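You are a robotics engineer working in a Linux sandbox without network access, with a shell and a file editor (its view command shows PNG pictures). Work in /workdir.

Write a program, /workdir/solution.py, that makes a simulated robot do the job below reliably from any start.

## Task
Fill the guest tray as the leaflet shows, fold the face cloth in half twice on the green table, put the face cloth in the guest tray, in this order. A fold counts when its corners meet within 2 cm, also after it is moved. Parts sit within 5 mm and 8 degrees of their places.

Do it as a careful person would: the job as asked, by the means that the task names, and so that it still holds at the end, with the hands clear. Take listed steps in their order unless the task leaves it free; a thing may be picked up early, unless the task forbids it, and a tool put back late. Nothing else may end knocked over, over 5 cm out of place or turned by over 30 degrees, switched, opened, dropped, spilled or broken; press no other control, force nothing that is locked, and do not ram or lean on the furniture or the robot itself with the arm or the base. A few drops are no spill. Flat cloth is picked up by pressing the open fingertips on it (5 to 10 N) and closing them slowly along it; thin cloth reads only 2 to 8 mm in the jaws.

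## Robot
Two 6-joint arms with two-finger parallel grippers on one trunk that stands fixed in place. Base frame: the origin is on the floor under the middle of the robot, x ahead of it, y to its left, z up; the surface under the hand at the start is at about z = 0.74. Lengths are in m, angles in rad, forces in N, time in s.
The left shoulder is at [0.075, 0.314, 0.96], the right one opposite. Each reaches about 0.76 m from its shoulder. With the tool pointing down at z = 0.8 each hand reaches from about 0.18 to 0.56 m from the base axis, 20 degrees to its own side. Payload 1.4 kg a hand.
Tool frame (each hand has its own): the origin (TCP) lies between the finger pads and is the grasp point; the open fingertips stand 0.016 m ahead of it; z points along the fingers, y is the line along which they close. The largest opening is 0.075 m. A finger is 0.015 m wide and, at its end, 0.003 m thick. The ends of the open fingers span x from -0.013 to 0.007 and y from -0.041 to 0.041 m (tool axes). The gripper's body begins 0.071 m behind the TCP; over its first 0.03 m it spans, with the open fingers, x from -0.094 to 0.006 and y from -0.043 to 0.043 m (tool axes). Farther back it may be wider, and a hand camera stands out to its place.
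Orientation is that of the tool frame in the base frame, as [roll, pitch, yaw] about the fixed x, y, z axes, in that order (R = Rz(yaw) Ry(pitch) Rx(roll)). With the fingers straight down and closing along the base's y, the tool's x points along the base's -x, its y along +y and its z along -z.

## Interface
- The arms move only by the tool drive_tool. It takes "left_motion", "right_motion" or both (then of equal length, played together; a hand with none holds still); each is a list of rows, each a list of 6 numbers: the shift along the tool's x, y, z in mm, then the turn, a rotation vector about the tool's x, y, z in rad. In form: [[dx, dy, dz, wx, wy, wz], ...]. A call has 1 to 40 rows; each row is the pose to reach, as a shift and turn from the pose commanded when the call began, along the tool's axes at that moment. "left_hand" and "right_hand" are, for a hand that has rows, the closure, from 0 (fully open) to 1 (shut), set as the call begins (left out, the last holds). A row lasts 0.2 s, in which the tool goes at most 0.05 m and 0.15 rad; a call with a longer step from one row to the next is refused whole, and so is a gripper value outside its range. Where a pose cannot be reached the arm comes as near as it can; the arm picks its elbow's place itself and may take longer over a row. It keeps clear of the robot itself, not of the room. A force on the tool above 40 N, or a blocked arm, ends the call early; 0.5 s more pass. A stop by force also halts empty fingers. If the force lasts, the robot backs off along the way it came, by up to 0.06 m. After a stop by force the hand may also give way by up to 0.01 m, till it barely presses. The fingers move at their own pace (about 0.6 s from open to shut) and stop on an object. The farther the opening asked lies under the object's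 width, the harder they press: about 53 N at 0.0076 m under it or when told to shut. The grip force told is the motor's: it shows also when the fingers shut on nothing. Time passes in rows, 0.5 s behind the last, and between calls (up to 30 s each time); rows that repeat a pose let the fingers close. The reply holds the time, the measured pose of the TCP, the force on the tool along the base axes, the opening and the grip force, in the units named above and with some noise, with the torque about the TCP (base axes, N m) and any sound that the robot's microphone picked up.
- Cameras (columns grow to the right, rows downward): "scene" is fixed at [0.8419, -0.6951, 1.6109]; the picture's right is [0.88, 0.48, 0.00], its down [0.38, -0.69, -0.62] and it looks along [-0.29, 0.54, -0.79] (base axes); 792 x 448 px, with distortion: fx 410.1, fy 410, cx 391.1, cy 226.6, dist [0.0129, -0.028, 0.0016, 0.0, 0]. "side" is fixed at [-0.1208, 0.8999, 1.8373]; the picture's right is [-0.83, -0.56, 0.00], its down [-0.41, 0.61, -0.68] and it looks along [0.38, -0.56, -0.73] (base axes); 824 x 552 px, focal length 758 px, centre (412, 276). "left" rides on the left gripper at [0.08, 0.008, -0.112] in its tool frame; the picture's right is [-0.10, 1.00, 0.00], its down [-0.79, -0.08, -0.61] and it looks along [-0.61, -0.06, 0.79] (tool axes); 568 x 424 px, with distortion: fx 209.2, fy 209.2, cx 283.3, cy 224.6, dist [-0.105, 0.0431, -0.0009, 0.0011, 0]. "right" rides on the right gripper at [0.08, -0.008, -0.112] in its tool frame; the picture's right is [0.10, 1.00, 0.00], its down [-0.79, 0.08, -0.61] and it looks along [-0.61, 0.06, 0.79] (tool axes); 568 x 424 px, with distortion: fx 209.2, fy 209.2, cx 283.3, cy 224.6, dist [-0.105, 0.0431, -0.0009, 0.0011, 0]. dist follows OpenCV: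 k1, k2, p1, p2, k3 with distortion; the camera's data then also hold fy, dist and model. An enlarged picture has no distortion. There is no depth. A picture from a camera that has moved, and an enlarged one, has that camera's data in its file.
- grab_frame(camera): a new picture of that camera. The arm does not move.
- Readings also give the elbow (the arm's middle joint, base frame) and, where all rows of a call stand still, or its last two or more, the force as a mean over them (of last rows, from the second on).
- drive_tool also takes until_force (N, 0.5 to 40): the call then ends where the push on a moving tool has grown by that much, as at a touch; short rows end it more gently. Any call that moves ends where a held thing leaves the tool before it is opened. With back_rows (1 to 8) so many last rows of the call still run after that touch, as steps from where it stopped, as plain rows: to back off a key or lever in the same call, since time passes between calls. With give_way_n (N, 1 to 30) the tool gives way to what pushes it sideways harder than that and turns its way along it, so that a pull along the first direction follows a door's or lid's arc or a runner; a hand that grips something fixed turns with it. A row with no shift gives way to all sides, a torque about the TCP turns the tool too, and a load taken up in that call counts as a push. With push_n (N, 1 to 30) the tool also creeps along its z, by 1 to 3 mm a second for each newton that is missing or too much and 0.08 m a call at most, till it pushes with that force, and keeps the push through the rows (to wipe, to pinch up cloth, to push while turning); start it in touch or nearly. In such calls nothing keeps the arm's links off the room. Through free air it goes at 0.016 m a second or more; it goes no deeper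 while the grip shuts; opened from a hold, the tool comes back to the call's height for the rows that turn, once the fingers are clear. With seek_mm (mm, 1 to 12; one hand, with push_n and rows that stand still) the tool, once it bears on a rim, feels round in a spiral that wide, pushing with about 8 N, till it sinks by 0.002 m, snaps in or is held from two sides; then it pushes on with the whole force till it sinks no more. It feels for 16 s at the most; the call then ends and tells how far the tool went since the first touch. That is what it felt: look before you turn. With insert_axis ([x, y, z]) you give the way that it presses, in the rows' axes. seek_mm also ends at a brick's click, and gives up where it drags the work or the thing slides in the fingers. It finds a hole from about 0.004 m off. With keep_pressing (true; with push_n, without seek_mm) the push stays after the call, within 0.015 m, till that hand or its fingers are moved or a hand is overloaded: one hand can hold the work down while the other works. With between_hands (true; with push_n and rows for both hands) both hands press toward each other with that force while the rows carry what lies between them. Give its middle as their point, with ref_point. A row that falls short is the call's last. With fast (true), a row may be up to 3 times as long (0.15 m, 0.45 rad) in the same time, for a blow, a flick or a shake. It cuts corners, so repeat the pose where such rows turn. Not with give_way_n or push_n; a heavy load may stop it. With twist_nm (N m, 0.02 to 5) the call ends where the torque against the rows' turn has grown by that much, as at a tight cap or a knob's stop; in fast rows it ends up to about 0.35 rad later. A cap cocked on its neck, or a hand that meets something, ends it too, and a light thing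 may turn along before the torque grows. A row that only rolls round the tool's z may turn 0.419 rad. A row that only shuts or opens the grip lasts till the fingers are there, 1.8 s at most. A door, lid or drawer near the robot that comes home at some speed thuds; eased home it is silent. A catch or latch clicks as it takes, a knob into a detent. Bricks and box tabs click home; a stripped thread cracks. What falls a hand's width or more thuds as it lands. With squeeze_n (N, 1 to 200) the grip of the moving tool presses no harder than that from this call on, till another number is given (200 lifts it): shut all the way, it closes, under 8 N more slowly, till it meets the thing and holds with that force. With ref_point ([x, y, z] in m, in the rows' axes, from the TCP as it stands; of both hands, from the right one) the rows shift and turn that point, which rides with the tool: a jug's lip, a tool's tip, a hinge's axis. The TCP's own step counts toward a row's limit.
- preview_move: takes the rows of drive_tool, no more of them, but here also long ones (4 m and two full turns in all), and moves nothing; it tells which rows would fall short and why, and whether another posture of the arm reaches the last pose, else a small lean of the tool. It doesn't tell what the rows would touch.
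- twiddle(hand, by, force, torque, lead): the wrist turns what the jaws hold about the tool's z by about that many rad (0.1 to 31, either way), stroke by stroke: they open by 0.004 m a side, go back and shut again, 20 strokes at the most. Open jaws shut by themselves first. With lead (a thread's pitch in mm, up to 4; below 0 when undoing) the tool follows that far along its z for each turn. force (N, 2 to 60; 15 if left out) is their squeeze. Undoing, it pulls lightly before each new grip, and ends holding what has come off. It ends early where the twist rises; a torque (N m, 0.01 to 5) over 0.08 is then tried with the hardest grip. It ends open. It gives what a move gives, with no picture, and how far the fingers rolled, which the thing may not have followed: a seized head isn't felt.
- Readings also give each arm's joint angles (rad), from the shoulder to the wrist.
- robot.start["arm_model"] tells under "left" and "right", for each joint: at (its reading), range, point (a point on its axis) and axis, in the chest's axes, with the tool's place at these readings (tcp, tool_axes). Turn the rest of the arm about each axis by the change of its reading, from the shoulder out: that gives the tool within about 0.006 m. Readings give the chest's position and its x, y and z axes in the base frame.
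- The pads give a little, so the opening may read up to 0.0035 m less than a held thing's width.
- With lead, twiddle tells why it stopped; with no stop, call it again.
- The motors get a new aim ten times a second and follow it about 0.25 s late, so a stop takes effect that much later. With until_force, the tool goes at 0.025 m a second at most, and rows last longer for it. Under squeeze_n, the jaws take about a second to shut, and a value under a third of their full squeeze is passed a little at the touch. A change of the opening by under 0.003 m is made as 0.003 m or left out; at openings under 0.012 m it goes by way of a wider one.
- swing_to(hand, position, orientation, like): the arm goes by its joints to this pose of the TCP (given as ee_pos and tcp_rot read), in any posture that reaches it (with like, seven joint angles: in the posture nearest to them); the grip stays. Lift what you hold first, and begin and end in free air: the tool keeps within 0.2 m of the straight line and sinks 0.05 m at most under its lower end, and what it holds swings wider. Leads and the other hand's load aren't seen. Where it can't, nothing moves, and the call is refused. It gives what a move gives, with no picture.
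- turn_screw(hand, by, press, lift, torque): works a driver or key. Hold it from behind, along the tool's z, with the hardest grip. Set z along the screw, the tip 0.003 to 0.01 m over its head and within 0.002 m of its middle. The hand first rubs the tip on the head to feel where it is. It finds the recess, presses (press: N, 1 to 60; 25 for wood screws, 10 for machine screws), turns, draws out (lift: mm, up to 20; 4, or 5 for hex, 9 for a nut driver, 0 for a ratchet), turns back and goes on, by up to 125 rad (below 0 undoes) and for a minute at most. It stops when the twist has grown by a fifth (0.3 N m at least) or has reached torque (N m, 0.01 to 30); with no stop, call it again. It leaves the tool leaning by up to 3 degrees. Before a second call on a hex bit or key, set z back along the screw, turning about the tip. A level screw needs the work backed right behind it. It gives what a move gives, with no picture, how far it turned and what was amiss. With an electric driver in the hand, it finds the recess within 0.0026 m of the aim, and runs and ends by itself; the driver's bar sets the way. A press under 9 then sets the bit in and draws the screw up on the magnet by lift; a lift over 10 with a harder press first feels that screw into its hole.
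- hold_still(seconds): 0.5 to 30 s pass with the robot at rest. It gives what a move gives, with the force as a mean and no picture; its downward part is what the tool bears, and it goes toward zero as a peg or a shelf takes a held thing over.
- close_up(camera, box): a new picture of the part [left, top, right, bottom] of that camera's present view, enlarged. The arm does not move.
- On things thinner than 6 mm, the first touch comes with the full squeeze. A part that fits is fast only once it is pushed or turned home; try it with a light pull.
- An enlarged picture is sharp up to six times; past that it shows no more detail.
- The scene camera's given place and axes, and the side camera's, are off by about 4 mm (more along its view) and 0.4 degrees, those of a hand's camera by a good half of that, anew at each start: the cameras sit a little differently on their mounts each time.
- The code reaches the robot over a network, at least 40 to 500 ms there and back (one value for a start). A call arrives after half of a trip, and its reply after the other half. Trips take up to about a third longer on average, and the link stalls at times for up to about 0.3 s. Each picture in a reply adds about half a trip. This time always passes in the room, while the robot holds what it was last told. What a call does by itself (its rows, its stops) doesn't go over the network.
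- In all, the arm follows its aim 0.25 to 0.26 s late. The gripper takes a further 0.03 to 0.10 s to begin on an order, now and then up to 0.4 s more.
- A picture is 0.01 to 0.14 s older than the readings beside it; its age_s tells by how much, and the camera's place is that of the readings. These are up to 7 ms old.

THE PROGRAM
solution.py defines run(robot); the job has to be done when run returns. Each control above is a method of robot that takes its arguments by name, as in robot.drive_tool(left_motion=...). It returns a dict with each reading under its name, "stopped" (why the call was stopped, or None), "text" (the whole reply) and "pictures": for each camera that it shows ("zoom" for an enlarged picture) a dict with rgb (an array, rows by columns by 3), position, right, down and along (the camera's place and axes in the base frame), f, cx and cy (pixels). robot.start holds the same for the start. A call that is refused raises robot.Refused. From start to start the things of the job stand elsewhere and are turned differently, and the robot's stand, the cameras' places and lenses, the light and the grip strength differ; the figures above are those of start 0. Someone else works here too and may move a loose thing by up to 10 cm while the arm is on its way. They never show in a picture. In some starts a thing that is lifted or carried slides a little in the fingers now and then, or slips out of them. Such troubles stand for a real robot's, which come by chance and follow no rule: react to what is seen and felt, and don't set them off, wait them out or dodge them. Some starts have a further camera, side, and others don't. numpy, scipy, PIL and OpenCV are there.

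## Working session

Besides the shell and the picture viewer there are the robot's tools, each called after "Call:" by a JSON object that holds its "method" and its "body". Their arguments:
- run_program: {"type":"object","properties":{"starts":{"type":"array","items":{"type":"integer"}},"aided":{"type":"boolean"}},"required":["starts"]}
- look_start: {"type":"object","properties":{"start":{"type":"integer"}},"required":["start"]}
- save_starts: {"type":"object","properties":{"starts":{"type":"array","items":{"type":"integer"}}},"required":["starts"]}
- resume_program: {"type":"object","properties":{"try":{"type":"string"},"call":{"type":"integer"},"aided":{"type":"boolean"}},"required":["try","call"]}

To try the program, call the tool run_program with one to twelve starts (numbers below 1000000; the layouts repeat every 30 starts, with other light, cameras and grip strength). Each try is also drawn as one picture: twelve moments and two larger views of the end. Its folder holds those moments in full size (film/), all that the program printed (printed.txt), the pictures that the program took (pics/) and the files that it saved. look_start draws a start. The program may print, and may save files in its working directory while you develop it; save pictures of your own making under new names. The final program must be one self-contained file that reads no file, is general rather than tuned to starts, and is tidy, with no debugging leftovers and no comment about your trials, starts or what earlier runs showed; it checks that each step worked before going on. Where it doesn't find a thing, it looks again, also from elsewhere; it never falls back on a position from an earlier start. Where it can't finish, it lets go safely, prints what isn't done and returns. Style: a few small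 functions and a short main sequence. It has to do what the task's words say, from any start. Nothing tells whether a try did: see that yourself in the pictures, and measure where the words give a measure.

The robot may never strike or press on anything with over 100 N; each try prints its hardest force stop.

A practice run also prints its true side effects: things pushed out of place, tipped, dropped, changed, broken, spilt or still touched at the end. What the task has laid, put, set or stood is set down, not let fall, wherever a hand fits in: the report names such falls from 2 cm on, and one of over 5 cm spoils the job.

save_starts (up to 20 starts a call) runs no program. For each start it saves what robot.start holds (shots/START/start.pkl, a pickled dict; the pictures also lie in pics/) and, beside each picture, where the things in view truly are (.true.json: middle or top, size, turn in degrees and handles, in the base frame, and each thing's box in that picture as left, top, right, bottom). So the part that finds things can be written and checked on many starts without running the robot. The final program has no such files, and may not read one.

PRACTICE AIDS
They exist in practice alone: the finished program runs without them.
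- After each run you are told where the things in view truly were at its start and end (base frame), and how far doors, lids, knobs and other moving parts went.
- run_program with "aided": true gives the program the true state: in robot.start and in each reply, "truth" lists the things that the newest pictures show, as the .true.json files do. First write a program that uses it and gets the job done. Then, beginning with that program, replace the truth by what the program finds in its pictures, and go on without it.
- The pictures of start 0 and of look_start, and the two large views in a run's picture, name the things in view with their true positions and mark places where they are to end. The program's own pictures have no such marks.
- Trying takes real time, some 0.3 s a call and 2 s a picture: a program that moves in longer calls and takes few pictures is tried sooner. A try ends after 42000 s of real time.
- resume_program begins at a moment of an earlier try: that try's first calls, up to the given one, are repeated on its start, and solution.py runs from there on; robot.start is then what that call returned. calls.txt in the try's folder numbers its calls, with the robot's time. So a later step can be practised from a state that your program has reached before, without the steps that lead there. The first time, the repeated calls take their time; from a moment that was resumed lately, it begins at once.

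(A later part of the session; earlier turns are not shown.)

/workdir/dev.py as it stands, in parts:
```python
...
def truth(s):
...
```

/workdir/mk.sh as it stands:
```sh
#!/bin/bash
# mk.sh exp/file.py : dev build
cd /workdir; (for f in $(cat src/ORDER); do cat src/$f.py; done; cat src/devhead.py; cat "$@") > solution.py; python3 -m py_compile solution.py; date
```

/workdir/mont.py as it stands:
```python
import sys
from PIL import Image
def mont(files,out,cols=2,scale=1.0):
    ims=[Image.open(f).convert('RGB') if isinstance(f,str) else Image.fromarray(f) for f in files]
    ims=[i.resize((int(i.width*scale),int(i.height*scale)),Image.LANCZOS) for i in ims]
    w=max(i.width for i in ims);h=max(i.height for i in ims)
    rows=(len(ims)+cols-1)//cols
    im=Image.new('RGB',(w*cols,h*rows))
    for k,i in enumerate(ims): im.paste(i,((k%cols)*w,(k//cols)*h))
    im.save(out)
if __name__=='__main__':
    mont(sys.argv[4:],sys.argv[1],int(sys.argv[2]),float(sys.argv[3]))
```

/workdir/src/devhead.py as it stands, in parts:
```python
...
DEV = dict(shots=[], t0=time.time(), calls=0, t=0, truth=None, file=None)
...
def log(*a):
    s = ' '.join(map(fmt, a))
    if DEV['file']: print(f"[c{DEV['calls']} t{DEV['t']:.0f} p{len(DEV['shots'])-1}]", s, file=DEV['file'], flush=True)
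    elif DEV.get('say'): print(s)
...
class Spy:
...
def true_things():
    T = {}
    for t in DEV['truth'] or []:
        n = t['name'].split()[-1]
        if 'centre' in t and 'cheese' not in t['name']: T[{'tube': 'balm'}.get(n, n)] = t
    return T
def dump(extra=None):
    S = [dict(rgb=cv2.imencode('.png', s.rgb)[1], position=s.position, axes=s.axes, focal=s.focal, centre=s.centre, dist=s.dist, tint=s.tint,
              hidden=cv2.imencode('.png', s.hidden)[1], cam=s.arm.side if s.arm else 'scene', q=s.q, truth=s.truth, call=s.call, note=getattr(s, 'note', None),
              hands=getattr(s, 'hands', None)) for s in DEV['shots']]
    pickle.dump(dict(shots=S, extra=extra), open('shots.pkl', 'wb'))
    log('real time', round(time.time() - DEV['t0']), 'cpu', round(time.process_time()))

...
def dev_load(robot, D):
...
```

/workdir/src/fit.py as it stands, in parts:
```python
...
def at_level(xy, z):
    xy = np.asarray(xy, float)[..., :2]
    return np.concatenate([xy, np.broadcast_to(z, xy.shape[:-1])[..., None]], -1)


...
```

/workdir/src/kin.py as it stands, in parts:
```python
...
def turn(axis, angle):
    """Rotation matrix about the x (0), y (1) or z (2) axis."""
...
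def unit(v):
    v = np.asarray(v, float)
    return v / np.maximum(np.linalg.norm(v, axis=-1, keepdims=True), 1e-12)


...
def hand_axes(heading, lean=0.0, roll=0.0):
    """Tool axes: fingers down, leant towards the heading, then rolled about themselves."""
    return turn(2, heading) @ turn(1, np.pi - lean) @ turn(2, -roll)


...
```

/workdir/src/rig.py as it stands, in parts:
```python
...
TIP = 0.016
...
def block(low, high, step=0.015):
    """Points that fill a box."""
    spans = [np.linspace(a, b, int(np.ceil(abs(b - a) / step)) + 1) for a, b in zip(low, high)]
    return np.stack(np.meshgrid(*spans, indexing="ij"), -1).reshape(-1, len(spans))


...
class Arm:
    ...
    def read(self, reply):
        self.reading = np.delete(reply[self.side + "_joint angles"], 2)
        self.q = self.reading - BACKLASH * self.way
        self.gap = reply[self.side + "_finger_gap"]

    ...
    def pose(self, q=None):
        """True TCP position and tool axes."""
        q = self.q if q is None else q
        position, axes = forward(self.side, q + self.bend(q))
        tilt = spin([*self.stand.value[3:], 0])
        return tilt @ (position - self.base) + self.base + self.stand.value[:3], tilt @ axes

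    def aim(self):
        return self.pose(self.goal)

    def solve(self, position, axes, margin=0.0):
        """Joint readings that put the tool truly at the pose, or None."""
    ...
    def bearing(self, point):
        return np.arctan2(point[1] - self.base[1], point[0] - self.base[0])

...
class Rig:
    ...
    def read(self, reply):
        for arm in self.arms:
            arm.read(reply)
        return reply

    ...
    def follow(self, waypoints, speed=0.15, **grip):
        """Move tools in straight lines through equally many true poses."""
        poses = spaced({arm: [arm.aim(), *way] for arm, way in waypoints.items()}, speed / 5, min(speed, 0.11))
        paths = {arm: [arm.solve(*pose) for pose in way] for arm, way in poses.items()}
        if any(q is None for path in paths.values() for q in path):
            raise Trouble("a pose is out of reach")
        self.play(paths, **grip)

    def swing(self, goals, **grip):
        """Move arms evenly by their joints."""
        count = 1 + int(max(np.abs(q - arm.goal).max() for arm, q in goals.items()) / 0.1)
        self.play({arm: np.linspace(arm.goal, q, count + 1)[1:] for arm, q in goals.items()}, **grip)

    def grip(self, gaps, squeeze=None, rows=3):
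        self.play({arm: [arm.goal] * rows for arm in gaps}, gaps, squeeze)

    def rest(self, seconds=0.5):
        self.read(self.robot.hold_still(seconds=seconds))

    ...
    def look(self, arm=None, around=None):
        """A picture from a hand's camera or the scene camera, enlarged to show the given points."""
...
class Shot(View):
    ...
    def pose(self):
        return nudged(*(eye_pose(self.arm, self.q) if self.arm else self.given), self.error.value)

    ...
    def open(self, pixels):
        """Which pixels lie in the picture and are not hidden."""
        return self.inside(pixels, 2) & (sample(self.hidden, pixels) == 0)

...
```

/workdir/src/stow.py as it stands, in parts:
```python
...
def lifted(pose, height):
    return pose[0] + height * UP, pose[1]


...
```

```bash
cd /workdir && cat src/scene.py src/devhead.py exp/e5.py dev.py
```

```text
# ----------------------------------------------------------------- the scene

class Heap:
    """The space that the crumpled cloth may fill: what looks like cloth from somewhere and bare from nowhere."""

    def __init__(self, cells, shots):
        self.cells = cells[self.filled(cells, shots) > 0.5]
        self.tree = cKDTree(np.r_[self.cells, [[0, 0, 0]]])

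    @staticmethod
    def filled(cells, shots):
        cloth = bare = 0
        for shot in shots:
            c, seen = shot.colours(shot.project(cells)), shot.sees(cells)
            cloth = cloth + seen * is_cloth(c) * ramp(c[:, 2], -1.8, -1.4) / min(len(shots), 2)
            bare = np.maximum(bare, seen * (1 - is_cloth(c)) * ramp(c[:, 1], 0.15, 0.05) * np.maximum(is_table(c), ramp(c[:, 0], 0.2, 0.3)))
        return np.minimum(cloth, 1) - 2 * bare

    def clearance(self, points):
        """Distance to the cloth, which may be brushed."""
        gap = np.minimum(self.tree.query(points, distance_upper_bound=0.06)[0], 0.06) - 0.006
        return np.maximum(gap, 0.009 + 0.3 * gap)


class Scene:
    """Where everything is."""

    def __init__(self, rig, table, tray, leaflet):
        self.rig, self.table, self.tray, self.leaflet = rig, table, tray, leaflet
        self.parts, self.heap = make_parts(), None

    def spots(self, step, inset=0.0):
        """A grid on the table around the leaflet."""
        spots = self.table.world(at_level(block(inset - self.table.size / 2, self.table.size / 2 - inset, step), 0))
        return spots[self.leaflet.clearance(spots) > inset]

    def clearances(self, points, but=None):
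        """Distances from points to each thing on the table."""
        return [points[..., 2] - TABLE_Z, self.tray.clearance(points), self.leaflet.clearance(points) - 0.012,
                *[part.clearance(points) - 0.003 for part in self.parts if part.frame and part is not but],
                *([self.heap.clearance(points)] if self.heap and self.heap is not but else [])]

    def room(self, arm, q, gap=None, but=None):
        """What is free around the links, the fingers, the gripper's body and the load, thing by thing."""
        solids = arm.solids(q, gap)
        groups = [np.concatenate(solids[a:b]) for a, b in ((1, 3), (3, 9), (9, 13))]
        if arm.load:
            but = arm.load
            origin, axes = carried(arm.pose(q), arm.hold)
            groups.append(but.corners[::4] @ axes.T + origin)
        points, firsts = np.concatenate(groups), np.cumsum([0] + [len(group) for group in groups[:-1]])
        gaps = np.minimum.reduceat(self.clearances(points, but) + [self.rig.clearance(arm, points)], firsts, 1)
        return gaps - [0.008, 0.001, 0.007, 0.0][:len(groups)]

    def seat(self, part):
        """Where a part's foot belongs, and how deep it lies under the rim around it."""
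        if part.name == "soap":
            return self.parts[0].world([0, 0, 0.006]), 0.016
        return self.tray.world([*self.tray.pockets[part.name][:2], self.tray.floor]), self.tray.deck - self.tray.floor

    def locate(self, part, shots):
        """Find a loose part where it was or else anywhere on the table; tells whether it is seen."""
        def evidence(pose):
            part.put(*pose)
            share = fit_part(part, shots, 0.005)
            origin, axes = part.pose()
            return share + likeness(part, shots, origin[None], axes[:, 2])[0], (origin, axes)
        before = part.frame and part.pose()
        best = evidence((at_level(before[0], TABLE_Z), np.eye(3))) if before else (0, None)
        if best[0] < 1.1:
            spots = self.spots(0.006)
            found = peaks(spots, likeness(part, shots, spots, UP), 4, 0.015)
            best = max([best] + [evidence((spot, np.eye(3))) for spot, score in found if score > 0.2], key=first)
        pose = best[1] if best[0] > 0.92 else before
        log("locate", part.name, best[0], pose and pose[0])
        part.frame = None
        if pose:
            part.put(*pose)
        return best[0] > 0.92

    def follow_tray(self, shots, place=None):
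        """Fit the tray, with what is in it, where it was or at a new place; tells whether it is there."""
        stowed = [part for part in self.parts if part.stowed]
        places = [self.tray.local(part.pose()[0]) for part in stowed]
        tray = Tray(place or self.tray.place.value, [part.name for part in stowed])
        reach = max((0.015 if place else 0.008) * shot.scale(tray.pose()[0]) for shot in shots)
        share = refine(shots, [tray], [tray.place] + [shot.error for shot in shots if shot.arm], np.geomspace(max(reach, 4), 2.5, 4))
        log("tray", share, tray.place.value)
        if share > 0.42:
            self.tray = tray
            for part, place in zip(stowed, places):
                part.put(tray.world(place), part.pose()[1])
        return share > 0.42

    def find_tray_again(self, shots):
        """Look for a tray that was moved, in one shot after the other."""
        turns = self.tray.place.value[2] + np.radians(np.arange(-87, 88, 3))
        return self.follow_tray(shots) or any(
            self.follow_tray(shots, find_oblong(shot, is_wood, Tray.size, TABLE_Z + 0.015, turns)) for shot in shots)

    def loose(self):
        return [part for part in self.parts if not part.stowed and all(arm.load is not part for arm in self.rig.arms)]

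    def update(self, shots):
        """Take in new shots; gives the loose parts that they don't show."""
        if len(shots) > 2:
            cells = (self.spots(0.01)[:, None] + np.outer(np.arange(0.004, 0.07, 0.01), UP)).reshape(-1, 3)
            self.heap = Heap(cells, shots)
            log("heap", len(self.heap.cells), self.heap.cells.min(0), self.heap.cells.max(0))
        return [part for part in self.loose() if not self.locate(part, shots)]

    def overview(self):
        return self.rig.look(None, self.table.world(block((-0.35, -0.45, 0), (0.25, 0.45, 0.06), 1)))


def first(pair):
    return pair[0]


def carried(tool, hold):
    """A held part's pose, from the tool's pose and the tool's pose in the part's frame."""
    axes = tool[1] @ hold[1].T
    return tool[0] - axes @ hold[0], axes


# -------------------------------------------------------------- free movement

DRAWN_IN = np.array([0.0, 0.0, 1.3, 1.4, 0.0, 0.0])
DETOURS = sorted(itertools.product((0, 0.1, 0.25, 0.5, 1), repeat=2), key=sum)


def joint_path(knots, step):
    return [q for a, b in zip(knots, knots[1:]) for q in np.linspace(a, b, 2 + int(np.abs(b - a).max() / step))[1:]]


def route(scene, arm, goal, gap=None):
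    """The postures on the most direct way to the goal that keeps clear of everything."""
    enough = min(0.02, *[scene.room(arm, q, gap).min() - 0.002 for q in (arm.goal, goal)])
    ways = []
    for shares in DETOURS:
        knots = [arm.goal, *[q + share * (DRAWN_IN - q) * [0, 1, 1, 1, 0, 0] for q, share in zip((arm.goal, goal), shares)], goal]
        ways.append((min(scene.room(arm, q, gap).min() for q in joint_path(knots, 0.05)), knots))
        if ways[-1][0] >= enough:
            break
    room, knots = max(ways, key=first)
    if room < min(enough, 0.003):
        raise Trouble("there is no free way")
    return knots


def travel(scene, arm, goal, gap=None):
    """Bring an arm to rest at a posture."""
    if goal is None:
        raise Trouble("a pose is out of reach")
    if np.abs(goal - arm.goal).max() > 1e-6:
        knots = route(scene, arm, goal, gap)
        path = joint_path(knots, 0.1)
        behind = [q for q in [arm.goal] + path if np.abs(q - goal).max() > 1e-6]
        ending = [goal + share * (behind[-1] - goal) for share in (0.3, 0.06, 0, 0)]
        scene.rig.play({arm: behind[1:] + ending}, gap and {arm: gap})


def make_way(scene, worker=None):
    for arm in scene.rig.arms:
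        if arm is not worker:
            travel(scene, arm, arm.parked)


def look_round(scene, places=(0, 2, 7)):
    """Shots from some of each hand's lookouts and from the scene camera."""
    shots = []
    for arm in sorted(scene.rig.arms, key=lambda arm: np.allclose(arm.goal, arm.parked)):
        for place in places:
            travel(scene, arm, lookout(arm, *LOOKOUTS[place]))
            shots.append(scene.rig.look(arm))
        travel(scene, arm, arm.parked)
    return [scene.overview()] + shots
import pickle, time, os, traceback
DEV = dict(shots=[], t0=time.time(), calls=0, t=0, truth=None, file=None)
def fmt(a):
    if isinstance(a, (np.ndarray, np.floating, float)): return str(np.round(np.asarray(a, float), 4).tolist())
    if isinstance(a, (list, tuple)): return '[' + ', '.join(map(fmt, a)) + ']'
    return str(a)
def log(*a):
    s = ' '.join(map(fmt, a))
    if DEV['file']: print(f"[c{DEV['calls']} t{DEV['t']:.0f} p{len(DEV['shots'])-1}]", s, file=DEV['file'], flush=True)
    elif DEV.get('say'): print(s)
def keep(shot):
    if DEV['file']: shot.truth = DEV['truth']; shot.call = DEV['calls']; DEV['shots'].append(shot)
class Spy:
    def __init__(s, robot):
        s.r = robot; s.start = robot.start; s.Refused = robot.Refused; DEV['truth'] = robot.start.get('truth'); DEV['file'] = open('log.txt', 'w')
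    def __getattr__(s, name):
        def call(**k):
            DEV['calls'] += 1
            o = getattr(s.r, name)(**k)
            DEV['t'] = o.get('t', DEV['t']); DEV['truth'] = o.get('truth', DEV['truth']); DEV['last'] = o
            for line in o['text'].split('\n'):
                if not line.startswith(('left', 'right', 'chest', 't:', 'taken')) and 'times' not in line: log('  >>', line)
            return o
        return call
def true_things():
    T = {}
    for t in DEV['truth'] or []:
        n = t['name'].split()[-1]
        if 'centre' in t and 'cheese' not in t['name']: T[{'tube': 'balm'}.get(n, n)] = t
    return T
def dump(extra=None):
    S = [dict(rgb=cv2.imencode('.png', s.rgb)[1], position=s.position, axes=s.axes, focal=s.focal, centre=s.centre, dist=s.dist, tint=s.tint,
              hidden=cv2.imencode('.png', s.hidden)[1], cam=s.arm.side if s.arm else 'scene', q=s.q, truth=s.truth, call=s.call, note=getattr(s, 'note', None),
              hands=getattr(s, 'hands', None)) for s in DEV['shots']]
    pickle.dump(dict(shots=S, extra=extra), open('shots.pkl', 'wb'))
    log('real time', round(time.time() - DEV['t0']), 'cpu', round(time.process_time()))

def dev_pose(t):
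    return np.array(t['centre']), t['tilt']
def dev_true(part):
    t = true_things().get(part.name)
    return t and [((np.array(t['centre']) - part.world([0, 0, max(t['size'][2], part.height) / 2 if part.name == 'candle' else part.height / 2])) * 1000).round(1), t['tilt']]
def dev_offset(scene, part):
    T = true_things(); t, y = T.get(part.name), T.get('tray')
    if not t or not y: return None
    seat = np.array(y['centre']) + turn(2, scene.tray.place.value[2]) @ [*Tray.pockets[part.name if part.name != 'soap' else 'dish'][:2], 0]
    return [((np.array(t['centre']) - seat)[:2] * 1000).round(1), 'foot', round((t['foot_top_z'][0] - .74) * 1000), 'tilt', t['tilt']]

def dev_save(scene, name='state.pkl'):
    rig = scene.rig
    D = dict(table=scene.table.place.value, tray=scene.tray.place.value, leaflet=scene.leaflet.place.value, scene_error=rig.scene_error.value,
             tints={(k.side if k else 'scene'): v for k, v in rig.tints.items()}, lenses={k: {a: b for a, b in v.__dict__.items() if a != 'rgb'} for k, v in rig.lenses.items()},
             parts=[(p.frame and p.pose(), p.stowed) for p in scene.parts], calls=DEV['calls'],
             arms=[dict(offsets=a.offsets.value, stand=a.stand.value, mount=a.mount.value, **{k: getattr(a, k) for k in ('way', 'trim', 'goal', 'sent', 'parked', 'eye', 'limits', 'base', 'side')}) for a in rig.arms])
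    pickle.dump(D, open(name, 'wb')); log('SAVED', name, DEV['calls'])
def dev_load(robot, D):
    rig = Rig.__new__(Rig); rig.robot = robot; rig.arms = []
    for d in D['arms']:
        a = Arm.__new__(Arm); a.__dict__.update(d); a.load = a.hold = None
        for k in ('offsets', 'stand', 'mount'): setattr(a, k, Unknown(d[k], 0.001))
        a.read(robot.start); a.bulk = cKDTree(np.concatenate(a.solids(a.parked))); rig.arms.append(a)
    rig.left, rig.right = rig.arms; rig.scene_error = Unknown(D['scene_error'], 0.001)
    rig.tints = {getattr(rig, k, None): v for k, v in D['tints'].items()}; rig.lenses = {}
    for k, v in D['lenses'].items(): rig.lenses[k] = View.__new__(View); rig.lenses[k].__dict__.update(v)
    scene = Scene(rig, Table(D['table']), Tray(D['tray']), Leaflet(D['leaflet'])); rig.screen = scene.leaflet
    for p, (pose, stowed) in zip(scene.parts, D['parts']):
        p.stowed = stowed
        if pose: p.put(*pose)
    DEV['calls'] = D['calls']
    return scene
def run(robot):
    rig=Rig(Spy(robot))
    try:
        table,tray,leaflet,shots=survey(rig)
        scene=Scene(rig,table,tray,leaflet)
        for s in shots: s.screen=leaflet
        take_stock(scene,[scene.overview(),shots[2],shots[4],shots[9],shots[11],shots[17]])
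        for part in scene.parts: stow(scene,part)
        make_way(scene,None)
        dev_save(scene)
    except Exception:
        log(traceback.format_exc()); print(traceback.format_exc()[-200:])
    finally:
        dump(dict(table=table.place.value,tray=tray.place.value,leaflet=leaflet.place.value))
import pickle,glob,json,sys,time
for f in open('/workdir/src/ORDER').read().split(): exec(compile(open(f'/workdir/src/{f}.py').read(),f'/workdir/src/{f}.py','exec'))
exec(open('/workdir/src/devhead.py').read())
sys.path.insert(0,'/workdir')
from mont import mont
np.set_printoptions(precision=4,suppress=True,linewidth=200)
def joints(o,side): return np.delete(np.array(o[side+'_joint angles']),2)
def truth(s):
    T={}
    for k in (s%30,s%30+30):
      for f in glob.glob(f'/workdir/shots/{k}/pics/*.true.json'):
        for t in json.load(open(f))['things']:
            n=t['name'].split()[-1]
            if 'cheese' in t['name']: continue
            if n=='tray' and 'top' in t: n='bay'
            T[{'tube':'balm'}.get(n,n)]=dict(t,c=np.array(t.get('centre',t.get('top'))))
    return T
class FakeRobot:
    class Refused(Exception): pass
    def __init__(s,k): s.start=pickle.load(open(f'/workdir/shots/{k}/start.pkl','rb'))
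    def swing_to(s,**k): return s.start
    def grab_frame(s,camera): return s.start
    def close_up(s,camera,box): return dict(pictures=dict(zoom=s.start['pictures'][camera]))
def load(run):
    """shots of a run as Shot objects with frozen poses"""
    D=pickle.load(open(f'{run}/shots.pkl','rb')); out=[]
    for d in D['shots']:
        s=Shot.__new__(Shot); s.__dict__.update(d); s.rgb=cv2.imdecode(d['rgb'],1); s.hidden=cv2.imdecode(d['hidden'],0)
        s.size=np.array(s.rgb.shape[1::-1]); s.arm=None; s.given=(s.position,s.axes); s.error=Unknown(np.zeros(6),[0.0007]*3+[0.0025]*3); s.unknowns=[s.error]
        s.screen=Leaflet(D['extra']['leaflet']); out.append(s)
    return out,D['extra']
def ready(s):
    s.smooth=cv2.GaussianBlur(s.rgb.astype(np.float32),(0,0),0.8); return s
def dots(im,shot,P,col,r=0):
    for u in shot.project(P).reshape(-1,2):
        if shot.inside(u): cv2.circle(im,(int(round(u[0])),int(round(u[1]))),r,col,-1)
def overlay(shot,bodies,hid=True):
    im=shot.rgb.copy()
    if hid: im[cv2.morphologyEx(shot.hidden,cv2.MORPH_GRADIENT,np.ones((2,2)))>0]=(255,0,255)
    for b in bodies:
        o,R=b.pose()
        if hasattr(b,'outlines'):
            for P,_,_ in b.outlines((shot.position-o)@R): dots(im,shot,P@R.T+o,(0,255,255))
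        else: dots(im,shot,b.corners(),(0,0,255),2)
    return im
def show(p,u,Z=300):
    m=Match(u,p,3); r=.04*u.scale(p.middle()); c=u.project(p.middle()); k=Z/2/r
    im=cv2.warpAffine(u.rgb,np.array([[k,0,Z/2-k*c[0]],[0,k,Z/2-k*c[1]]]),(Z,Z),flags=cv2.INTER_CUBIC)
    for Q,_,_ in p.outlines(p.local(u.position)):
        for v in (u.project(p.world(Q))-c)*k+Z/2: cv2.circle(im,tuple(v.round().astype(int)),1,(255,0,255),-1)
    for v in (m.pixels-c)*k+Z/2: cv2.circle(im,tuple(v.round().astype(int)),1,(0,255,255),-1)
    return im
def sheet(ims,name='v/s.png',cols=6):
    ims=list(ims); ims+=[ims[0]*0]*(-len(ims)%cols)
    cv2.imwrite(name,np.vstack([np.hstack(ims[i:i+cols]) for i in range(0,len(ims),cols)])[:,:,::-1])

def true_scene(s):
    rig=Rig(FakeRobot(s)); T=truth(s)
    for a in rig.arms: a.parked=a.goal=a.q=parking_posture(rig,a)
    T.setdefault('leaflet',dict(c=T['table']['c']+[.23,-.1,0],yaw=-90))
    yaw=lambda n:np.radians(T[n]['yaw'])
    sc=Scene(rig,Table([*T['table']['c'][:2],0]),Tray([*T['tray']['c'][:2],yaw('tray')]),Leaflet([*T['leaflet']['c'][:2],(yaw('leaflet')+np.pi/4)%(np.pi/2)-np.pi/4])); rig.screen=sc.leaflet
    for p in sc.parts: p.put(at_level(T[p.name]['c'],TABLE_Z),np.eye(3))
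    h=sc.heap=Heap.__new__(Heap); C=np.array(T['cloth']['corners']+T['cloth']['own_corners'])[:,:2].astype(np.float32); H=cv2.convexHull(C)
    h.cells=np.array([[*g[:2],z] for g in sc.spots(.01) for d in [cv2.pointPolygonTest(H,tuple(g[:2]),True)+.015] if d>0 for z in np.arange(.744,min(T['cloth']['top_z'],.76+d),.01)]); h.tree=cKDTree(h.cells)
    return sc
```

```bash
cd /workdir && cat src/stow.py; python3 - <<'E'
exec(open('dev.py').read())
T=truth(0); print(json.dumps({k:v for k,v in T['cloth'].items() if k!='c'}))
E
tail -5 runs/011_start0/calls.txt | cut -c1-200; ls runs/011_start0 runs/011_start0/film
```

```text
# ----------------------------------------------------------- filling the tray

PINCH = np.array([-0.002, 0.0, 0.01])
HOVER, SQUEEZE = 0.06, 14
LEANS = (0.05, -0.1, 0.2, -0.25, 0.35, 0.5, -0.45, 0.62, 0.72, 0.8, 0.86, 0.92)


def lifted(pose, height):
    return pose[0] + height * UP, pose[1]


def hold_at(part, lean):
    """The tool's pose in the part's frame for a grip with this lean."""
    axes = hand_axes(0, lean)
    return part.grip * UP - axes @ PINCH, axes


def jaws(part, spare):
    return min(2 * (part.radius + spare), OPENING)


def ease(arm, pose, margin=0.03):
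    """How comfortably an arm reaches a pose and the air above it (0 at best), or None."""
    postures = [arm.solve(*lifted(pose, height), margin) for height in (-0.005, HOVER)]
    if any(q is None for q in postures):
        return None
    spare = np.minimum(postures - arm.limits[:, 0], arm.limits[:, 1] - postures).min(0)
    return -np.sum(ramp(spare, np.array([0.2, 0.2, 0.6, 0.2, 0.3, 0.3]), 0) ** 2) - 0.02 * postures[0][5] ** 2


def crowding(scene, arm, pose, part, gap, leeway=0.0):
    """How close a hand comes to other things on its way down to a pose; infinite if it meets them."""
    room = np.min([scene.room(arm, arm.solve(*lifted(pose, height)), gap, part)[:, :3] for height in (0.006, 0.03, HOVER)], 0)
    room[0, 2] -= 0.006
    return np.sum(ramp(room, 0.015, 0) ** 2) if room.min() > -leeway else np.inf


def best_approach(scene, arm, part, hold, origin, gap):
    """The rating and the tool's pose of the best heading for a hold on a part that stands at origin."""
    turns = [turn(2, arm.bearing(origin) + angle) for angle in np.radians(np.arange(-135, 136, 15))]
    poses = [(origin + axes @ hold[0], axes @ hold[1]) for axes in turns]
    rated = sorted([(e, pose) for pose in poses if (e := ease(arm, pose)) is not None], key=first, reverse=True)
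    best = -np.inf, None
    for rating, pose in rated:
        if rating > best[0]:
            best = max(best, (rating - crowding(scene, arm, pose, part, gap), pose), key=first)
    return best


def release_point(scene, part):
    """The lowest that a part's foot goes into its seat with the fingertips still over the rim."""
    seat, depth = scene.seat(part)
    return seat + max(depth + 0.009 - part.grip, 0) * UP


def seating(scene, arm, part, hold):
    """The best approach to the part's seat; only a fairly upright hand sees into it."""
    if not -0.35 < np.arctan2(hold[1][0, 2], -hold[1][2, 2]) < 0.6:
        return -np.inf, None
    return best_approach(scene, arm, part, hold, release_point(scene, part), jaws(part, 0.005))


def seatings(scene, part):
    """The rating of each arm and lean that can seat the part."""
    ratings = {(arm, lean): seating(scene, arm, part, hold_at(part, lean))[0] - 4 * (lean - 0.05) ** 2
               for arm in scene.rig.arms for lean in LEANS}
    return {key: rating for key, rating in ratings.items() if rating > -np.inf}


def plan_pick(scene, part):
    """The arm and the tool's pose to pick a part, if possible so that it can go straight to its seat."""
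    onward = seatings(scene, part)
    by_relay = max(onward.values(), default=0) - 1.0
    options = []
    for arm, lean in itertools.product(scene.rig.arms, LEANS):
        rating, pose = best_approach(scene, arm, part, hold_at(part, lean), part.pose()[0], jaws(part, 0.009))
        options.append((rating - lean ** 2 + max(onward.get((arm, lean), by_relay), by_relay), arm, pose))
    rating, arm, pose = max(options, key=first)
    log("pick", part.name, arm.side, rating, by_relay)
    return arm, pose


def plan_relay(scene, arm, part):
    """The tool's pose to stand a held part where it can be taken anew for its seat."""
    onward = seatings(scene, part)
    taker = max(onward, key=onward.get)[0] if onward else scene.rig.right
    spots = scene.spots(0.02, 0.04)
    free = np.min(scene.clearances(spots + 0.01 * UP, part)[1:], 0) - part.radius
    free[scene.tray.covers(spots)] = 0
    merit = -3 * ramp(free, 0.05, 0) ** 2 - 100 * (free < 0.015)
    for reacher in (arm, taker):
        merit -= ((np.linalg.norm((spots - reacher.base)[:, :2], axis=1) - 0.38) / 0.15) ** 4
    options = []
    for spot, score in peaks(spots, merit, 8, 0.05):
        rating, pose = best_approach(scene, arm, part, arm.hold, spot, jaws(part, 0.009))
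        if pose and score > -100:
            ways = [best_approach(scene, a, part, hold_at(part, lean), spot, jaws(part, 0.009))[0] + onward[a, lean]
                    for a, lean in onward if a is taker]
            options.append((rating + max(ways + [-20]) + 0.2 * score, pose))
    if not options:
        raise Trouble(f"there is no room to stand the {part.name}")
    log("relay", max(options, key=first)[0], max(options, key=first)[1][0])
    return max(options, key=first)[1]


def hold_of(part, tool):
    """The tool's pose in the frame of a part that its jaws have centred."""
    origin, axes = part.pose()
    pinched, axis = (part.world(part.grip * UP) - tool[0]) @ tool[1] * [1, 0, 1], unit(axes[:, 2] @ tool[1] * [1, 0, 1])
    frame = np.array([np.cross([0, 1, 0], axis), [0, 1, 0], axis])
    return frame @ (part.grip * axis - pinched), frame


def holding(arm):
    """Whether the jaws still stand at the width of their load."""
    if arm.load and not -0.006 < arm.gap - 2 * arm.load.radius < 0.004:
        arm.load = None
    return arm.load is not None


def close_look(scene, arm, *points):
    return scene.rig.look(arm, np.concatenate([point + block([-0.04] * 3, [0.04] * 3, 1) for point in points]))


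def pick(scene, arm, part, pose):
    """Look at a part from just above it, grip it and lift it."""
    rig, gap, planned = scene.rig, jaws(part, 0.009), part.pose()[0]
    travel(scene, arm, arm.solve(*lifted(pose, HOVER)), gap)
    if part in scene.update([rig.look(arm)]) or np.linalg.norm(part.pose()[0] - planned) > 0.025:
        raise Trouble(f"the {part.name} is not where it was")
    part.put(*part.pose(), (0.01, 0.01, 0.002, 0.003, 0.003, 1e-4))
    share = fit_part(part, [close_look(scene, arm, part.middle())], 0.004)
    pose = pose[0] + part.pose()[0] - planned, pose[1]
    log("close", part.name, share, (part.pose()[0] - planned) * 1000)
    if ease(arm, pose, 0) is None or crowding(scene, arm, lifted(pose, 0.003), part, gap, 0.002) == np.inf:
        raise Trouble(f"there is no room at the {part.name}")
    rig.follow({arm: [lifted(pose, 0.6 * HOVER), lifted(pose, 0.006), lifted(pose, 0.002), pose, pose]}, 0.07)
    rig.settle(arm, pose[0], 0.0025, rounds=2)
    rig.grip({arm: 0.0}, SQUEEZE, 6)
    arm.load, arm.hold = part, hold_of(part, arm.pose())
    log("gripped", arm.gap, arm.hold[0])
    if holding(arm):
        rig.follow({arm: [lifted(pose, 0.01), lifted(pose, HOVER)]}, 0.08)
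    if not holding(arm):
        raise Trouble(f"the {part.name} is not in the fingers")


def inspect_load(arm, shot, doubt):
    """Measure how a part sits in the fingers."""
    part = arm.load
    part.put(*carried(arm.pose(), arm.hold), np.array([1, 1, 1, 15, 15, 0.01]) * doubt)
    share = fit_part(part, [shot], 0.004)
    log("load", part.name, share, part.place.value * 1000, "true", dev_true(part))
    if share > 0.25:
        arm.hold = hold_of(part, arm.pose())
    else:
        part.put(*carried(arm.pose(), arm.hold))


def upright_at(arm, foot, tool=None):
    """The tool's pose that has the load upright with its foot at a point."""
    position, axes = tool or arm.pose()
    origin, frame = arm.load.pose()
    righting = spin(np.cross(frame[:, 2], UP))
    return foot + righting @ (position - origin), righting @ axes


def let_go(scene, arm, spare):
    part, arm.load = arm.load, None
    scene.rig.grip({arm: jaws(part, spare)})
    scene.rig.follow({arm: [lifted(arm.aim(), 0.01), lifted(arm.aim(), HOVER)]}, 0.07)


def stand(scene, arm, pose):
    """Stand the load on the table."""
    rig, part, foot = scene.rig, arm.load, carried(pose, arm.hold)[0]
    travel(scene, arm, arm.solve(*lifted(pose, HOVER)))
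    inspect_load(arm, close_look(scene, arm, arm.pose()[0]), 0.002)
    pose = upright_at(arm, foot)
    rig.follow({arm: [lifted(pose, height) for height in (0.03, 0.008, 0.004, 0.001, -0.002, -0.003)]}, 0.07)
    log("stood", (arm.pose()[0] - pose[0]) * 1000)
    part.put(foot, np.eye(3))
    let_go(scene, arm, 0.011)


def sight_seat(scene, arm, doubt):
    """Measure the load and its seat in one picture; the tool's pose that has the foot level with the seat's rim."""
    part = arm.load
    shot = close_look(scene, arm, arm.pose()[0], *(scene.seat(part)[0] + at_level(ring(0.035, 6), 0.0)))
    inspect_load(arm, shot, doubt)
    shot.hide(part.world(part.corners))
    before = shot.pose()
    if not scene.follow_tray([shot]):
        raise Trouble("the tray is not where it was")
    if part.name == "soap":
        log("dish", fit_part(scene.parts[0], [shot], 0.002), scene.parts[0].place.value * 1000)
    seat, depth = scene.seat(part)
    after = shot.pose()
    return upright_at(arm, before[0] + before[1] @ after[1].T @ (seat + depth * UP - after[0]))


def insert(scene, arm, pose):
    """Lower the load into its seat; where it catches on the rim, rub it round till it sinks."""
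    rig, part = scene.rig, arm.load
    travel(scene, arm, arm.solve(*lifted(pose, HOVER)))
    rim = sight_seat(scene, arm, 0.002)
    sink = scene.seat(part)[0][2] + scene.seat(part)[1] - release_point(scene, part)[2] + 0.002
    for _ in range(4):
        rig.follow({arm: [lifted(rim, height) for height in (0.02, 0.012, 0.008, 0.007, 0.007, 0.007)]}, 0.06)
        rim = sight_seat(scene, arm, 0.001)
        log("height", (arm.pose()[0] - rim[0]) * 1000)
        foot = rim[0] - rim[1] @ arm.pose()[1].T @ (arm.pose()[0] - part.pose()[0])
        rig.settle(arm, arm.pose()[0] + 0.88 * (foot - part.pose()[0]), 0.0006, (3, 4), (1, 1, 0))
        above, height = arm.aim(), arm.aim()[0][2] - rim[0][2]
        log("true offset", dev_offset(scene, part))
        rig.follow({arm: [lifted(above, -height - sink)] * 2}, 0.015)
        log("sunk", (rim[0] - arm.pose()[0]) * 1000, "true offset", dev_offset(scene, part))
        if rim[0][2] - arm.pose()[0][2] < 0.004:
            turns = np.linspace(0, 1, 30)
            circles = at_level(np.resize(ring(0.004, 10), (30, 2)) * (0.3 + 0.7 * turns[:, None]), -height - sink)
            rig.follow({arm: [(above[0] + offset, above[1]) for offset in [*circles, circles[0] * UP]]})
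            log("rubbed", (rim[0] - arm.pose()[0]) * 1000, "true offset", dev_offset(scene, part))
        if rim[0][2] - arm.pose()[0][2] > 0.004:
            part.put(scene.seat(part)[0], np.eye(3))
            let_go(scene, arm, 0.005)
            return
    raise Trouble(f"the {part.name} does not go into its place")


def is_seated(scene, arm, part):
    """Look whether a part sits level in its seat."""
    shot = close_look(scene, arm, *(part.middle() + at_level(ring(0.03, 6), 0.0)))
    scene.follow_tray([shot])
    part.put(scene.seat(part)[0], np.eye(3), (0.002, 0.002, 0.001, 0.02, 0.02, 1e-4))
    share = fit_part(part, [shot], 0.003)
    log("seated", part.name, share, part.place.value * 1000, "true offset", dev_offset(scene, part))
    return share > 0.25 and np.linalg.norm(part.place.value[:3]) < 0.004 and np.linalg.norm(part.place.value[3:]) < 0.1


def back_off(scene):
    """After a trouble: let empty fingers open, and raise the hands off the table."""
    scene.rig.rest()
    for arm in scene.rig.arms:
        low = TABLE_Z + 0.09 - arm.aim()[0][2]
        if not holding(arm) and low > 0:
            scene.rig.grip({arm: arm.gap + 0.014})
        if low > 0 and arm.solve(*lifted(arm.aim(), low)) is not None:
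            scene.rig.follow({arm: [lifted(arm.aim(), low)]}, 0.07)


def take_stock(scene, shots):
    """Find the tray, the cloth and the loose parts, from all lookouts if need be."""
    found, missing = scene.find_tray_again(shots), scene.update(shots)
    if missing or not found:
        shots = look_round(scene, range(len(LOOKOUTS)))
        found, missing = scene.find_tray_again(shots), scene.update(shots)
    log("stock", found, [part.name for part in missing])
    for part in missing:
        part.frame = None
    if not found:
        raise Trouble("the tray is not found")


def move_on(scene, part):
    """Take a part one step on: into its seat, or to where the hand for that can take it."""
    arm = next((arm for arm in scene.rig.arms if arm.load), None)
    if not arm:
        if not part.frame:
            raise Trouble(f"the {part.name} is not found")
        arm, pose = plan_pick(scene, part)
        if not pose:
            raise Trouble(f"the {part.name} is out of reach")
        make_way(scene, arm)
        pick(scene, arm, part, pose)
    pose = seating(scene, arm, part, arm.hold)[1]
    if not pose:
        return stand(scene, arm, plan_relay(scene, arm, part))
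    insert(scene, arm, pose)
    part.stowed = is_seated(scene, arm, part)
    if not part.stowed:
        raise Trouble(f"the {part.name} does not sit in its place")


def stow(scene, part):
    """Put a part in its place, looking round anew after each trouble."""
    troubles = []
    for _ in range(12):
        try:
            move_on(scene, part)
        except Trouble as trouble:
            log("TROUBLE", trouble)
            troubles.append(trouble)
            back_off(scene)
            take_stock(scene, look_round(scene))
        if part.stowed:
            return
        if len(troubles) > 5:
            raise troubles[-1]
    raise Trouble(f"the {part.name} does not get to its place")
{"name": "face cloth", "centre": [0.483, 0.064, 0.763], "corners": [[0.541, 0.178, 0.743], [0.517, 0.195, 0.745], [0.403, 0.016, 0.757], [0.509, -0.043, 0.747]], "top_z": 0.804, "own_corners": [[0.505, 0.058, 0.743], [0.509, -0.043, 0.747], [0.458, 0.081, 0.798], [0.541, 0.178, 0.743]], "lies_open": 0.24, "box": [175, 182, 298, 255]}
179 326.3 s drive_tool
180 327.7 s drive_tool
181 329.5 s drive_tool
182 329.6 s close_up
183 333.5 s drive_tool
runs/011_start0:
calls.txt
film
film.png
log.txt
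pics
printed.txt
shots.pkl
solution.py
state.pkl

runs/011_start0/film:
00_0s.png
01_17s.png
02_33s.png
03_59s.png
04_79s.png
05_101s.png
06_125s.png
07_152s.png
08_188s.png
09_239s.png
10_286s.png
11_334s.png
```

```bash
cd /workdir && python3 - <<'E'
exec(open('dev.py').read())
for s in range(30):
    T=truth(s); c=T['cloth']; O=np.array(c['own_corners']); 
    d=[np.linalg.norm(O[i]-O[j]).round(3) for i,j in ((0,1),(1,2),(2,3),(3,0),(0,2),(1,3))]
    L=T.get('leaflet',{}).get('c')
    print(s,'tab',T['table']['c'][:2],'tray',T['tray']['c'][:2],T['tray']['yaw'],'cloth',c['c'][:2],c['lies_open'],c['top_z'],(O[:,2]*1000-740).round(),[float(x) for x in d[:2]],'leaf',None if L is None else L[:2])
E
```

```text
0 tab [0.61 0.05] tray [ 0.494 -0.181] 104.0 cloth [0.483 0.064] 0.24 0.804 [ 3.  7. 58.  3.] [0.101, 0.143] leaf None
1 tab [ 0.56 -0.05] tray [ 0.424 -0.289] -80.0 cloth [0.439 0.009] 0.26 0.794 [ 3. 11. 31.  3.] [0.095, 0.022] leaf [ 0.754 -0.163]
2 tab [0.61 0.1 ] tray [ 0.522 -0.146] 103.0 cloth [0.516 0.185] 0.23 0.798 [ 3.  9. 51.  3.] [0.107, 0.125] leaf None
3 tab [ 0.61 -0.05] tray [ 0.475 -0.27 ] 176.0 cloth [0.453 0.048] 0.31 0.799 [3. 7. 3. 3.] [0.096, 0.151] leaf None
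4 tab [0.56 0.  ] tray [ 0.476 -0.182] -89.0 cloth [0.439 0.059] 0.26 0.794 [ 3. 11. 31.  3.] [0.094, 0.022] leaf None
5 tab [0.61 0.  ] tray [ 0.514 -0.254] 116.0 cloth [0.489 0.059] 0.26 0.794 [ 3. 11. 31.  3.] [0.095, 0.022] leaf None
6 tab [0.66 0.05] tray [ 0.49  -0.192] 168.0 cloth [0.539 0.109] 0.26 0.794 [ 3. 11. 31.  3.] [0.095, 0.022] leaf None
7 tab [0.61 0.05] tray [ 0.494 -0.202] -70.0 cloth [0.545 0.084] 0.23 0.804 [ 3.  9. 60.  3.] [0.102, 0.144] leaf None
8 tab [ 0.66 -0.1 ] tray [ 0.547 -0.289] 82.0 cloth [ 0.539 -0.041] 0.26 0.794 [ 3. 11. 31.  3.] [0.095, 0.022] leaf None
9 tab [0.56 0.  ] tray [ 0.431 -0.243] 40.0 cloth [0.439 0.059] 0.26 0.794 [ 3. 11. 31.  3.] [0.095, 0.022] leaf None
10 tab [0.61 0.  ] tray [ 0.472 -0.252] -13.0 cloth [0.534 0.08 ] 0.3 0.791 [3. 8. 4. 3.] [0.105, 0.229] leaf None
11 tab [0.51 0.1 ] tray [ 0.379 -0.123] -67.0 cloth [0.394 0.211] 0.36 0.797 [3. 9. 3. 3.] [0.1, 0.19] leaf [0.701 0.149]
12 tab [0.56 0.  ] tray [ 0.458 -0.21 ] -108.0 cloth [0.406 0.071] 0.24 0.804 [ 3. 10. 60.  5.] [0.101, 0.147] leaf None
13 tab [0.61 0.  ] tray [ 0.478 -0.291] -80.0 cloth [0.441 0.026] 0.23 0.804 [ 3. 15. 57.  4.] [0.096, 0.132] leaf None
14 tab [ 0.51 -0.1 ] tray [ 0.444 -0.382] -104.0 cloth [ 0.361 -0.071] 0.24 0.805 [ 3.  7. 12.  9.] [0.093, 0.017] leaf None
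15 tab [0.61 0.05] tray [ 0.518 -0.189] 151.0 cloth [0.471 0.131] 0.26 0.801 [ 3. 10. 17.  3.] [0.101, 0.011] leaf None
16 tab [0.56 0.05] tray [ 0.478 -0.208] 82.0 cloth [0.493 0.15 ] 0.24 0.804 [ 3. 11.  8. 12.] [0.096, 0.021] leaf None
17 tab [ 0.66 -0.05] tray [ 0.523 -0.219] -90.0 cloth [0.502 0.053] 0.25 0.799 [ 3. 13. 32.  3.] [0.092, 0.02] leaf None
18 tab [ 0.56 -0.05] tray [ 0.44  -0.262] 81.0 cloth [0.426 0.032] 0.34 0.804 [ 3.  5. 27.  3.] [0.101, 0.21] leaf [ 0.754 -0.055]
19 tab [ 0.56 -0.05] tray [ 0.399 -0.274] -85.0 cloth [ 0.456 -0.034] 0.24 0.794 [ 3.  7. 50.  5.] [0.102, 0.15] leaf None
20 tab [0.66 0.1 ] tray [ 0.511 -0.137] -175.0 cloth [0.539 0.159] 0.26 0.794 [ 3. 11. 31.  3.] [0.095, 0.022] leaf None
21 tab [ 0.61 -0.1 ] tray [ 0.461 -0.327] -70.0 cloth [0.471 0.015] 0.23 0.81 [ 3. 12.  3.  3.] [0.095, 0.036] leaf None
22 tab [0.61 0.  ] tray [ 0.474 -0.166] -91.0 cloth [0.489 0.059] 0.26 0.794 [ 3. 11. 31.  3.] [0.094, 0.022] leaf None
23 tab [ 0.56 -0.05] tray [ 0.452 -0.282] -110.0 cloth [0.431 0.058] 0.23 0.808 [ 3. 12.  3.  3.] [0.099, 0.032] leaf None
24 tab [0.56 0.05] tray [ 0.479 -0.2  ] 116.0 cloth [0.439 0.109] 0.26 0.794 [ 3. 11. 31.  3.] [0.094, 0.022] leaf None
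25 tab [ 0.61 -0.1 ] tray [ 0.475 -0.345] 139.0 cloth [ 0.489 -0.041] 0.26 0.794 [ 3. 11. 31.  3.] [0.095, 0.022] leaf None
26 tab [0.51 0.05] tray [ 0.367 -0.219] 71.0 cloth [0.41  0.095] 0.25 0.804 [ 3. 15. 50.  3.] [0.1, 0.124] leaf [ 0.719 -0.009]
27 tab [0.61 0.  ] tray [ 0.422 -0.247] 15.0 cloth [0.503 0.076] 0.24 0.805 [ 3.  9. 59.  3.] [0.1, 0.147] leaf None
28 tab [0.56 0.1 ] tray [ 0.444 -0.147] 111.0 cloth [0.414 0.146] 0.26 0.8 [ 3. 10. 23.  3.] [0.098, 0.014] leaf None
29 tab [ 0.51 -0.05] tray [ 0.425 -0.279] -73.0 cloth [0.361 0.053] 0.24 0.804 [ 3. 15. 53.  3.] [0.099, 0.124] leaf None
```

View /workdir/runs/011_start0/film/11_334s.png

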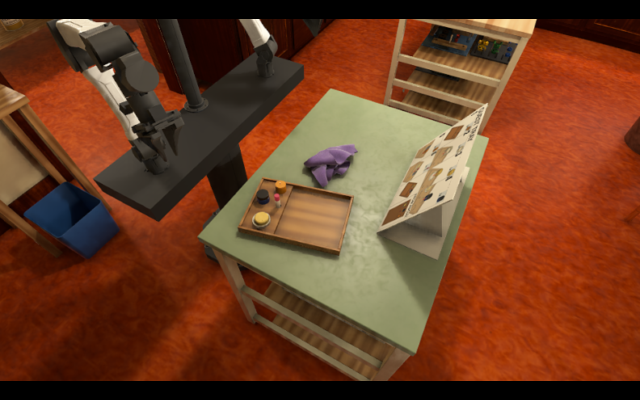

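```bash
cd /workdir && cat > mkr.sh <<'E'
#!/bin/bash
# mkr.sh exp/file.py state1.pkl ... : dev build for resuming; picks the state whose joint goal matches the start
cd /workdir; X=$1; shift
python3 - "$@" > /tmp/states.py <<'P'
import sys,base64
print("STATES =", [base64.b64encode(open(f,'rb').read()) for f in sys.argv[1:]])
print('''
def dev_resume(robot):
    import base64
    Ds=[pickle.loads(base64.b64decode(s)) for s in STATES]
    pos=np.array(robot.start['pictures']['scene']['position']) if 'scene' in robot.start.get('pictures',{}) else None
    def miss(D):
        m=sum(np.abs(np.delete(robot.start[d['side']+'_joint angles'],2)-d['goal']).sum() for d in D['arms'])
        return m+(100*np.linalg.norm(pos-D['lenses']['scene']['position']) if pos is not None else 0)
    D=min(Ds,key=miss)
    scene=dev_load(Spy(robot),D); log('resumed',[round(miss(D),3) for D in Ds],list(robot.start.get('pictures',{})))
    return scene
''')
P
./mk.sh /tmp/states.py $X
E
chmod +x mkr.sh
cat > exp/c1.py <<'E'
def tc():
    c=true_things().get('cloth'); return c
def snap(scene,note,around=None):
    s=scene.rig.look(None,around if around is not None else block((.25,-.1,.74),(.6,.45,1.25),1)); s.note=note
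    c=tc(); log(note,c and (c['own_corners'],c['lies_open'],c['top_z']),[ (a.pose()[0],a.gap) for a in scene.rig.arms],DEV['last'].get('left_wrist_force'))
    return s
def pinch(rig,arm,p,axes,gap,press=0.015):
    tip=lambda z:(at_level(p,z)-axes@[0,0,TIP],axes)
    rig.swing({arm:arm.solve(*tip(.86))},gaps={arm:gap})
    rig.follow({arm:[tip(p[2]+.01),tip(p[2]-press),tip(p[2]-press)]},.06)
    log('pressed',arm.pose()[0]+axes@[0,0,TIP],DEV['last'][arm.side+'_wrist_force'])
    rig.look(arm).note='pressed'
    rig.grip({arm:0.0},25,7)
    log('shut',arm.gap,arm.pose()[0]+axes@[0,0,TIP],DEV['last'][arm.side+'_wrist_force'],DEV['last'][arm.side+'_gripper_force'])
    rig.look(arm).note='shut'
    rig.follow({arm:[tip(.78),tip(.9)]},.1)
    rig.look(arm).note='lifted'
def run(robot):
    scene=dev_resume(robot); rig=scene.rig; L,R=rig.arms
    try:
        snap(scene,'start'); O=np.array(tc()['own_corners']); C=np.array(tc()['centre'])
        snap(scene,'zoom',C+block([-.1,-.1,0],[.1,.1,.03],1))
        rig.swing({L:L.solve(at_level(C,.93)-.03*turn(2,L.bearing(C))[:,0],hand_axes(L.bearing(C),.55))}); rig.rest(); rig.look(L).note='over'
        d=unit((C-O[3])*[1,1,0]); p=O[3]+.02*d; p[2]=.743
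        pinch(rig,L,p,hand_axes(L.bearing(p),.1),.05)
        snap(scene,'up')
        top=np.array([.45,.2,1.21]); b=L.bearing(top)
        rig.follow({L:[(at_level(top,1.0),hand_axes(b,.6)),(top,hand_axes(b,1.3))]},.15); rig.rest(1)
        snap(scene,'hang')
        eye=np.array([.36,-.05,1.0]); h=np.arctan2(top[1]-eye[1],top[0]-eye[0])
        rig.swing({R:R.solve(eye,hand_axes(h,1.9))}); rig.rest(); rig.look(R).note='hang R'
        rig.swing({R:R.parked})
        snap(scene,'hang2')
        rig.follow({L:[(np.array([.45,.03,1.2]),hand_axes(L.bearing([.45,.03]),1.3))]},.1); rig.rest(1)
        way=[(np.array([.45,.03+.42*t,1.15-.39*t]),hand_axes(L.bearing([.45,.03+.42*t]),1.2*(1-t)+.05)) for t in np.linspace(0,1,9)]
        rig.follow({L:way[:5]},.1); snap(scene,'half')
        rig.follow({L:way[5:]},.1); snap(scene,'laid')
        rig.grip({L:.05}); rig.follow({L:[lifted(L.aim(),.12)]},.1); snap(scene,'free')
        C=np.array(tc()['centre'])
        rig.swing({L:L.solve(at_level(C,.97)-.03*turn(2,L.bearing(C))[:,0],hand_axes(L.bearing(C),.55))}); rig.rest(); rig.look(L).note='over'
    except Exception:
        log(traceback.format_exc()); print(traceback.format_exc()[-200:])
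    finally:
        dump(dict(table=scene.table.place.value,tray=scene.tray.place.value,leaflet=scene.leaflet.place.value))
E
./mkr.sh exp/c1.py runs/011_start0/state.pkl
```

```text
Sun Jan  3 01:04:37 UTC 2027
```

Call:
{"method": "resume_program", "body": {"try": "011_start0", "call": 183, "aided": true}}

```text
start 0: the program ran to its end; ended at 349 s after 10 calls; force stops 0; side effects: guest cloth is still touched; picture: runs/012_start0/film.png
truly, at the start (base frame, m): guest tray middle [0.494, -0.181, 0.753], turned 104.0 degrees; round soap dish middle [0.315, 0.438, 0.751], turned 122.0 degrees; round honey soap middle [0.547, 0.342, 0.754], turned -68.0 degrees; hand salve pot middle [0.645, 0.225, 0.761], turned -125.0 degrees; votive candle middle [0.38, 0.326, 0.765], turned -129.0 degrees; lip balm tube middle [0.373, 0.241, 0.773], turned -109.0 degrees; face cloth middle [0.483, 0.064, 0.763], its own corners [[0.505, 0.058, 0.743], [0.509, -0.043, 0.747], [0.458, 0.081, 0.798], [0.541, 0.178, 0.743]], 24% lying open; green table top [0.61, 0.05, 0.74], turned -90.0 degrees; guest tray top [0.545, -0.169, 0.746], turned 104.0 degrees
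truly, at the end (base frame, m): guest tray middle [0.494, -0.181, 0.753], turned 104.0 degrees; round soap dish middle [0.412, -0.264, 0.757], turned -18.0 degrees; round honey soap middle [0.413, -0.264, 0.766], turned -157.0 degrees; hand salve pot middle [0.368, -0.19, 0.767], turned -153.0 degrees; votive candle middle [0.397, -0.129, 0.771], turned 158.0 degrees; lip balm tube middle [0.425, -0.19, 0.779], turned 177.0 degrees; face cloth middle [0.485, 0.069, 0.761], its own corners [[0.505, 0.058, 0.743], [0.509, -0.043, 0.748], [0.468, 0.088, 0.793], [0.538, 0.162, 0.742]], 23% lying open; green table top [0.61, 0.05, 0.74], turned -90.0 degrees; guest tray top [0.545, -0.169, 0.746], turned 104.0 degrees; guest tray leaflet middle [0.835, 0.085, 0.873], turned -90.0 degrees; cheese press leaflet middle [0.69, 0.309, 0.533], turned 0.0 degrees
rm:[tip(.78),tip(.9)]},.1)
    ~~~~~~~~~~^^^^^^^^^^^^^^^^^^^^^^^^^^^^^
  File "solution.py", line 347, in follow
    raise Trouble("a pose is out of reach")
<run_path>.Trouble: a pose is out of reach
```

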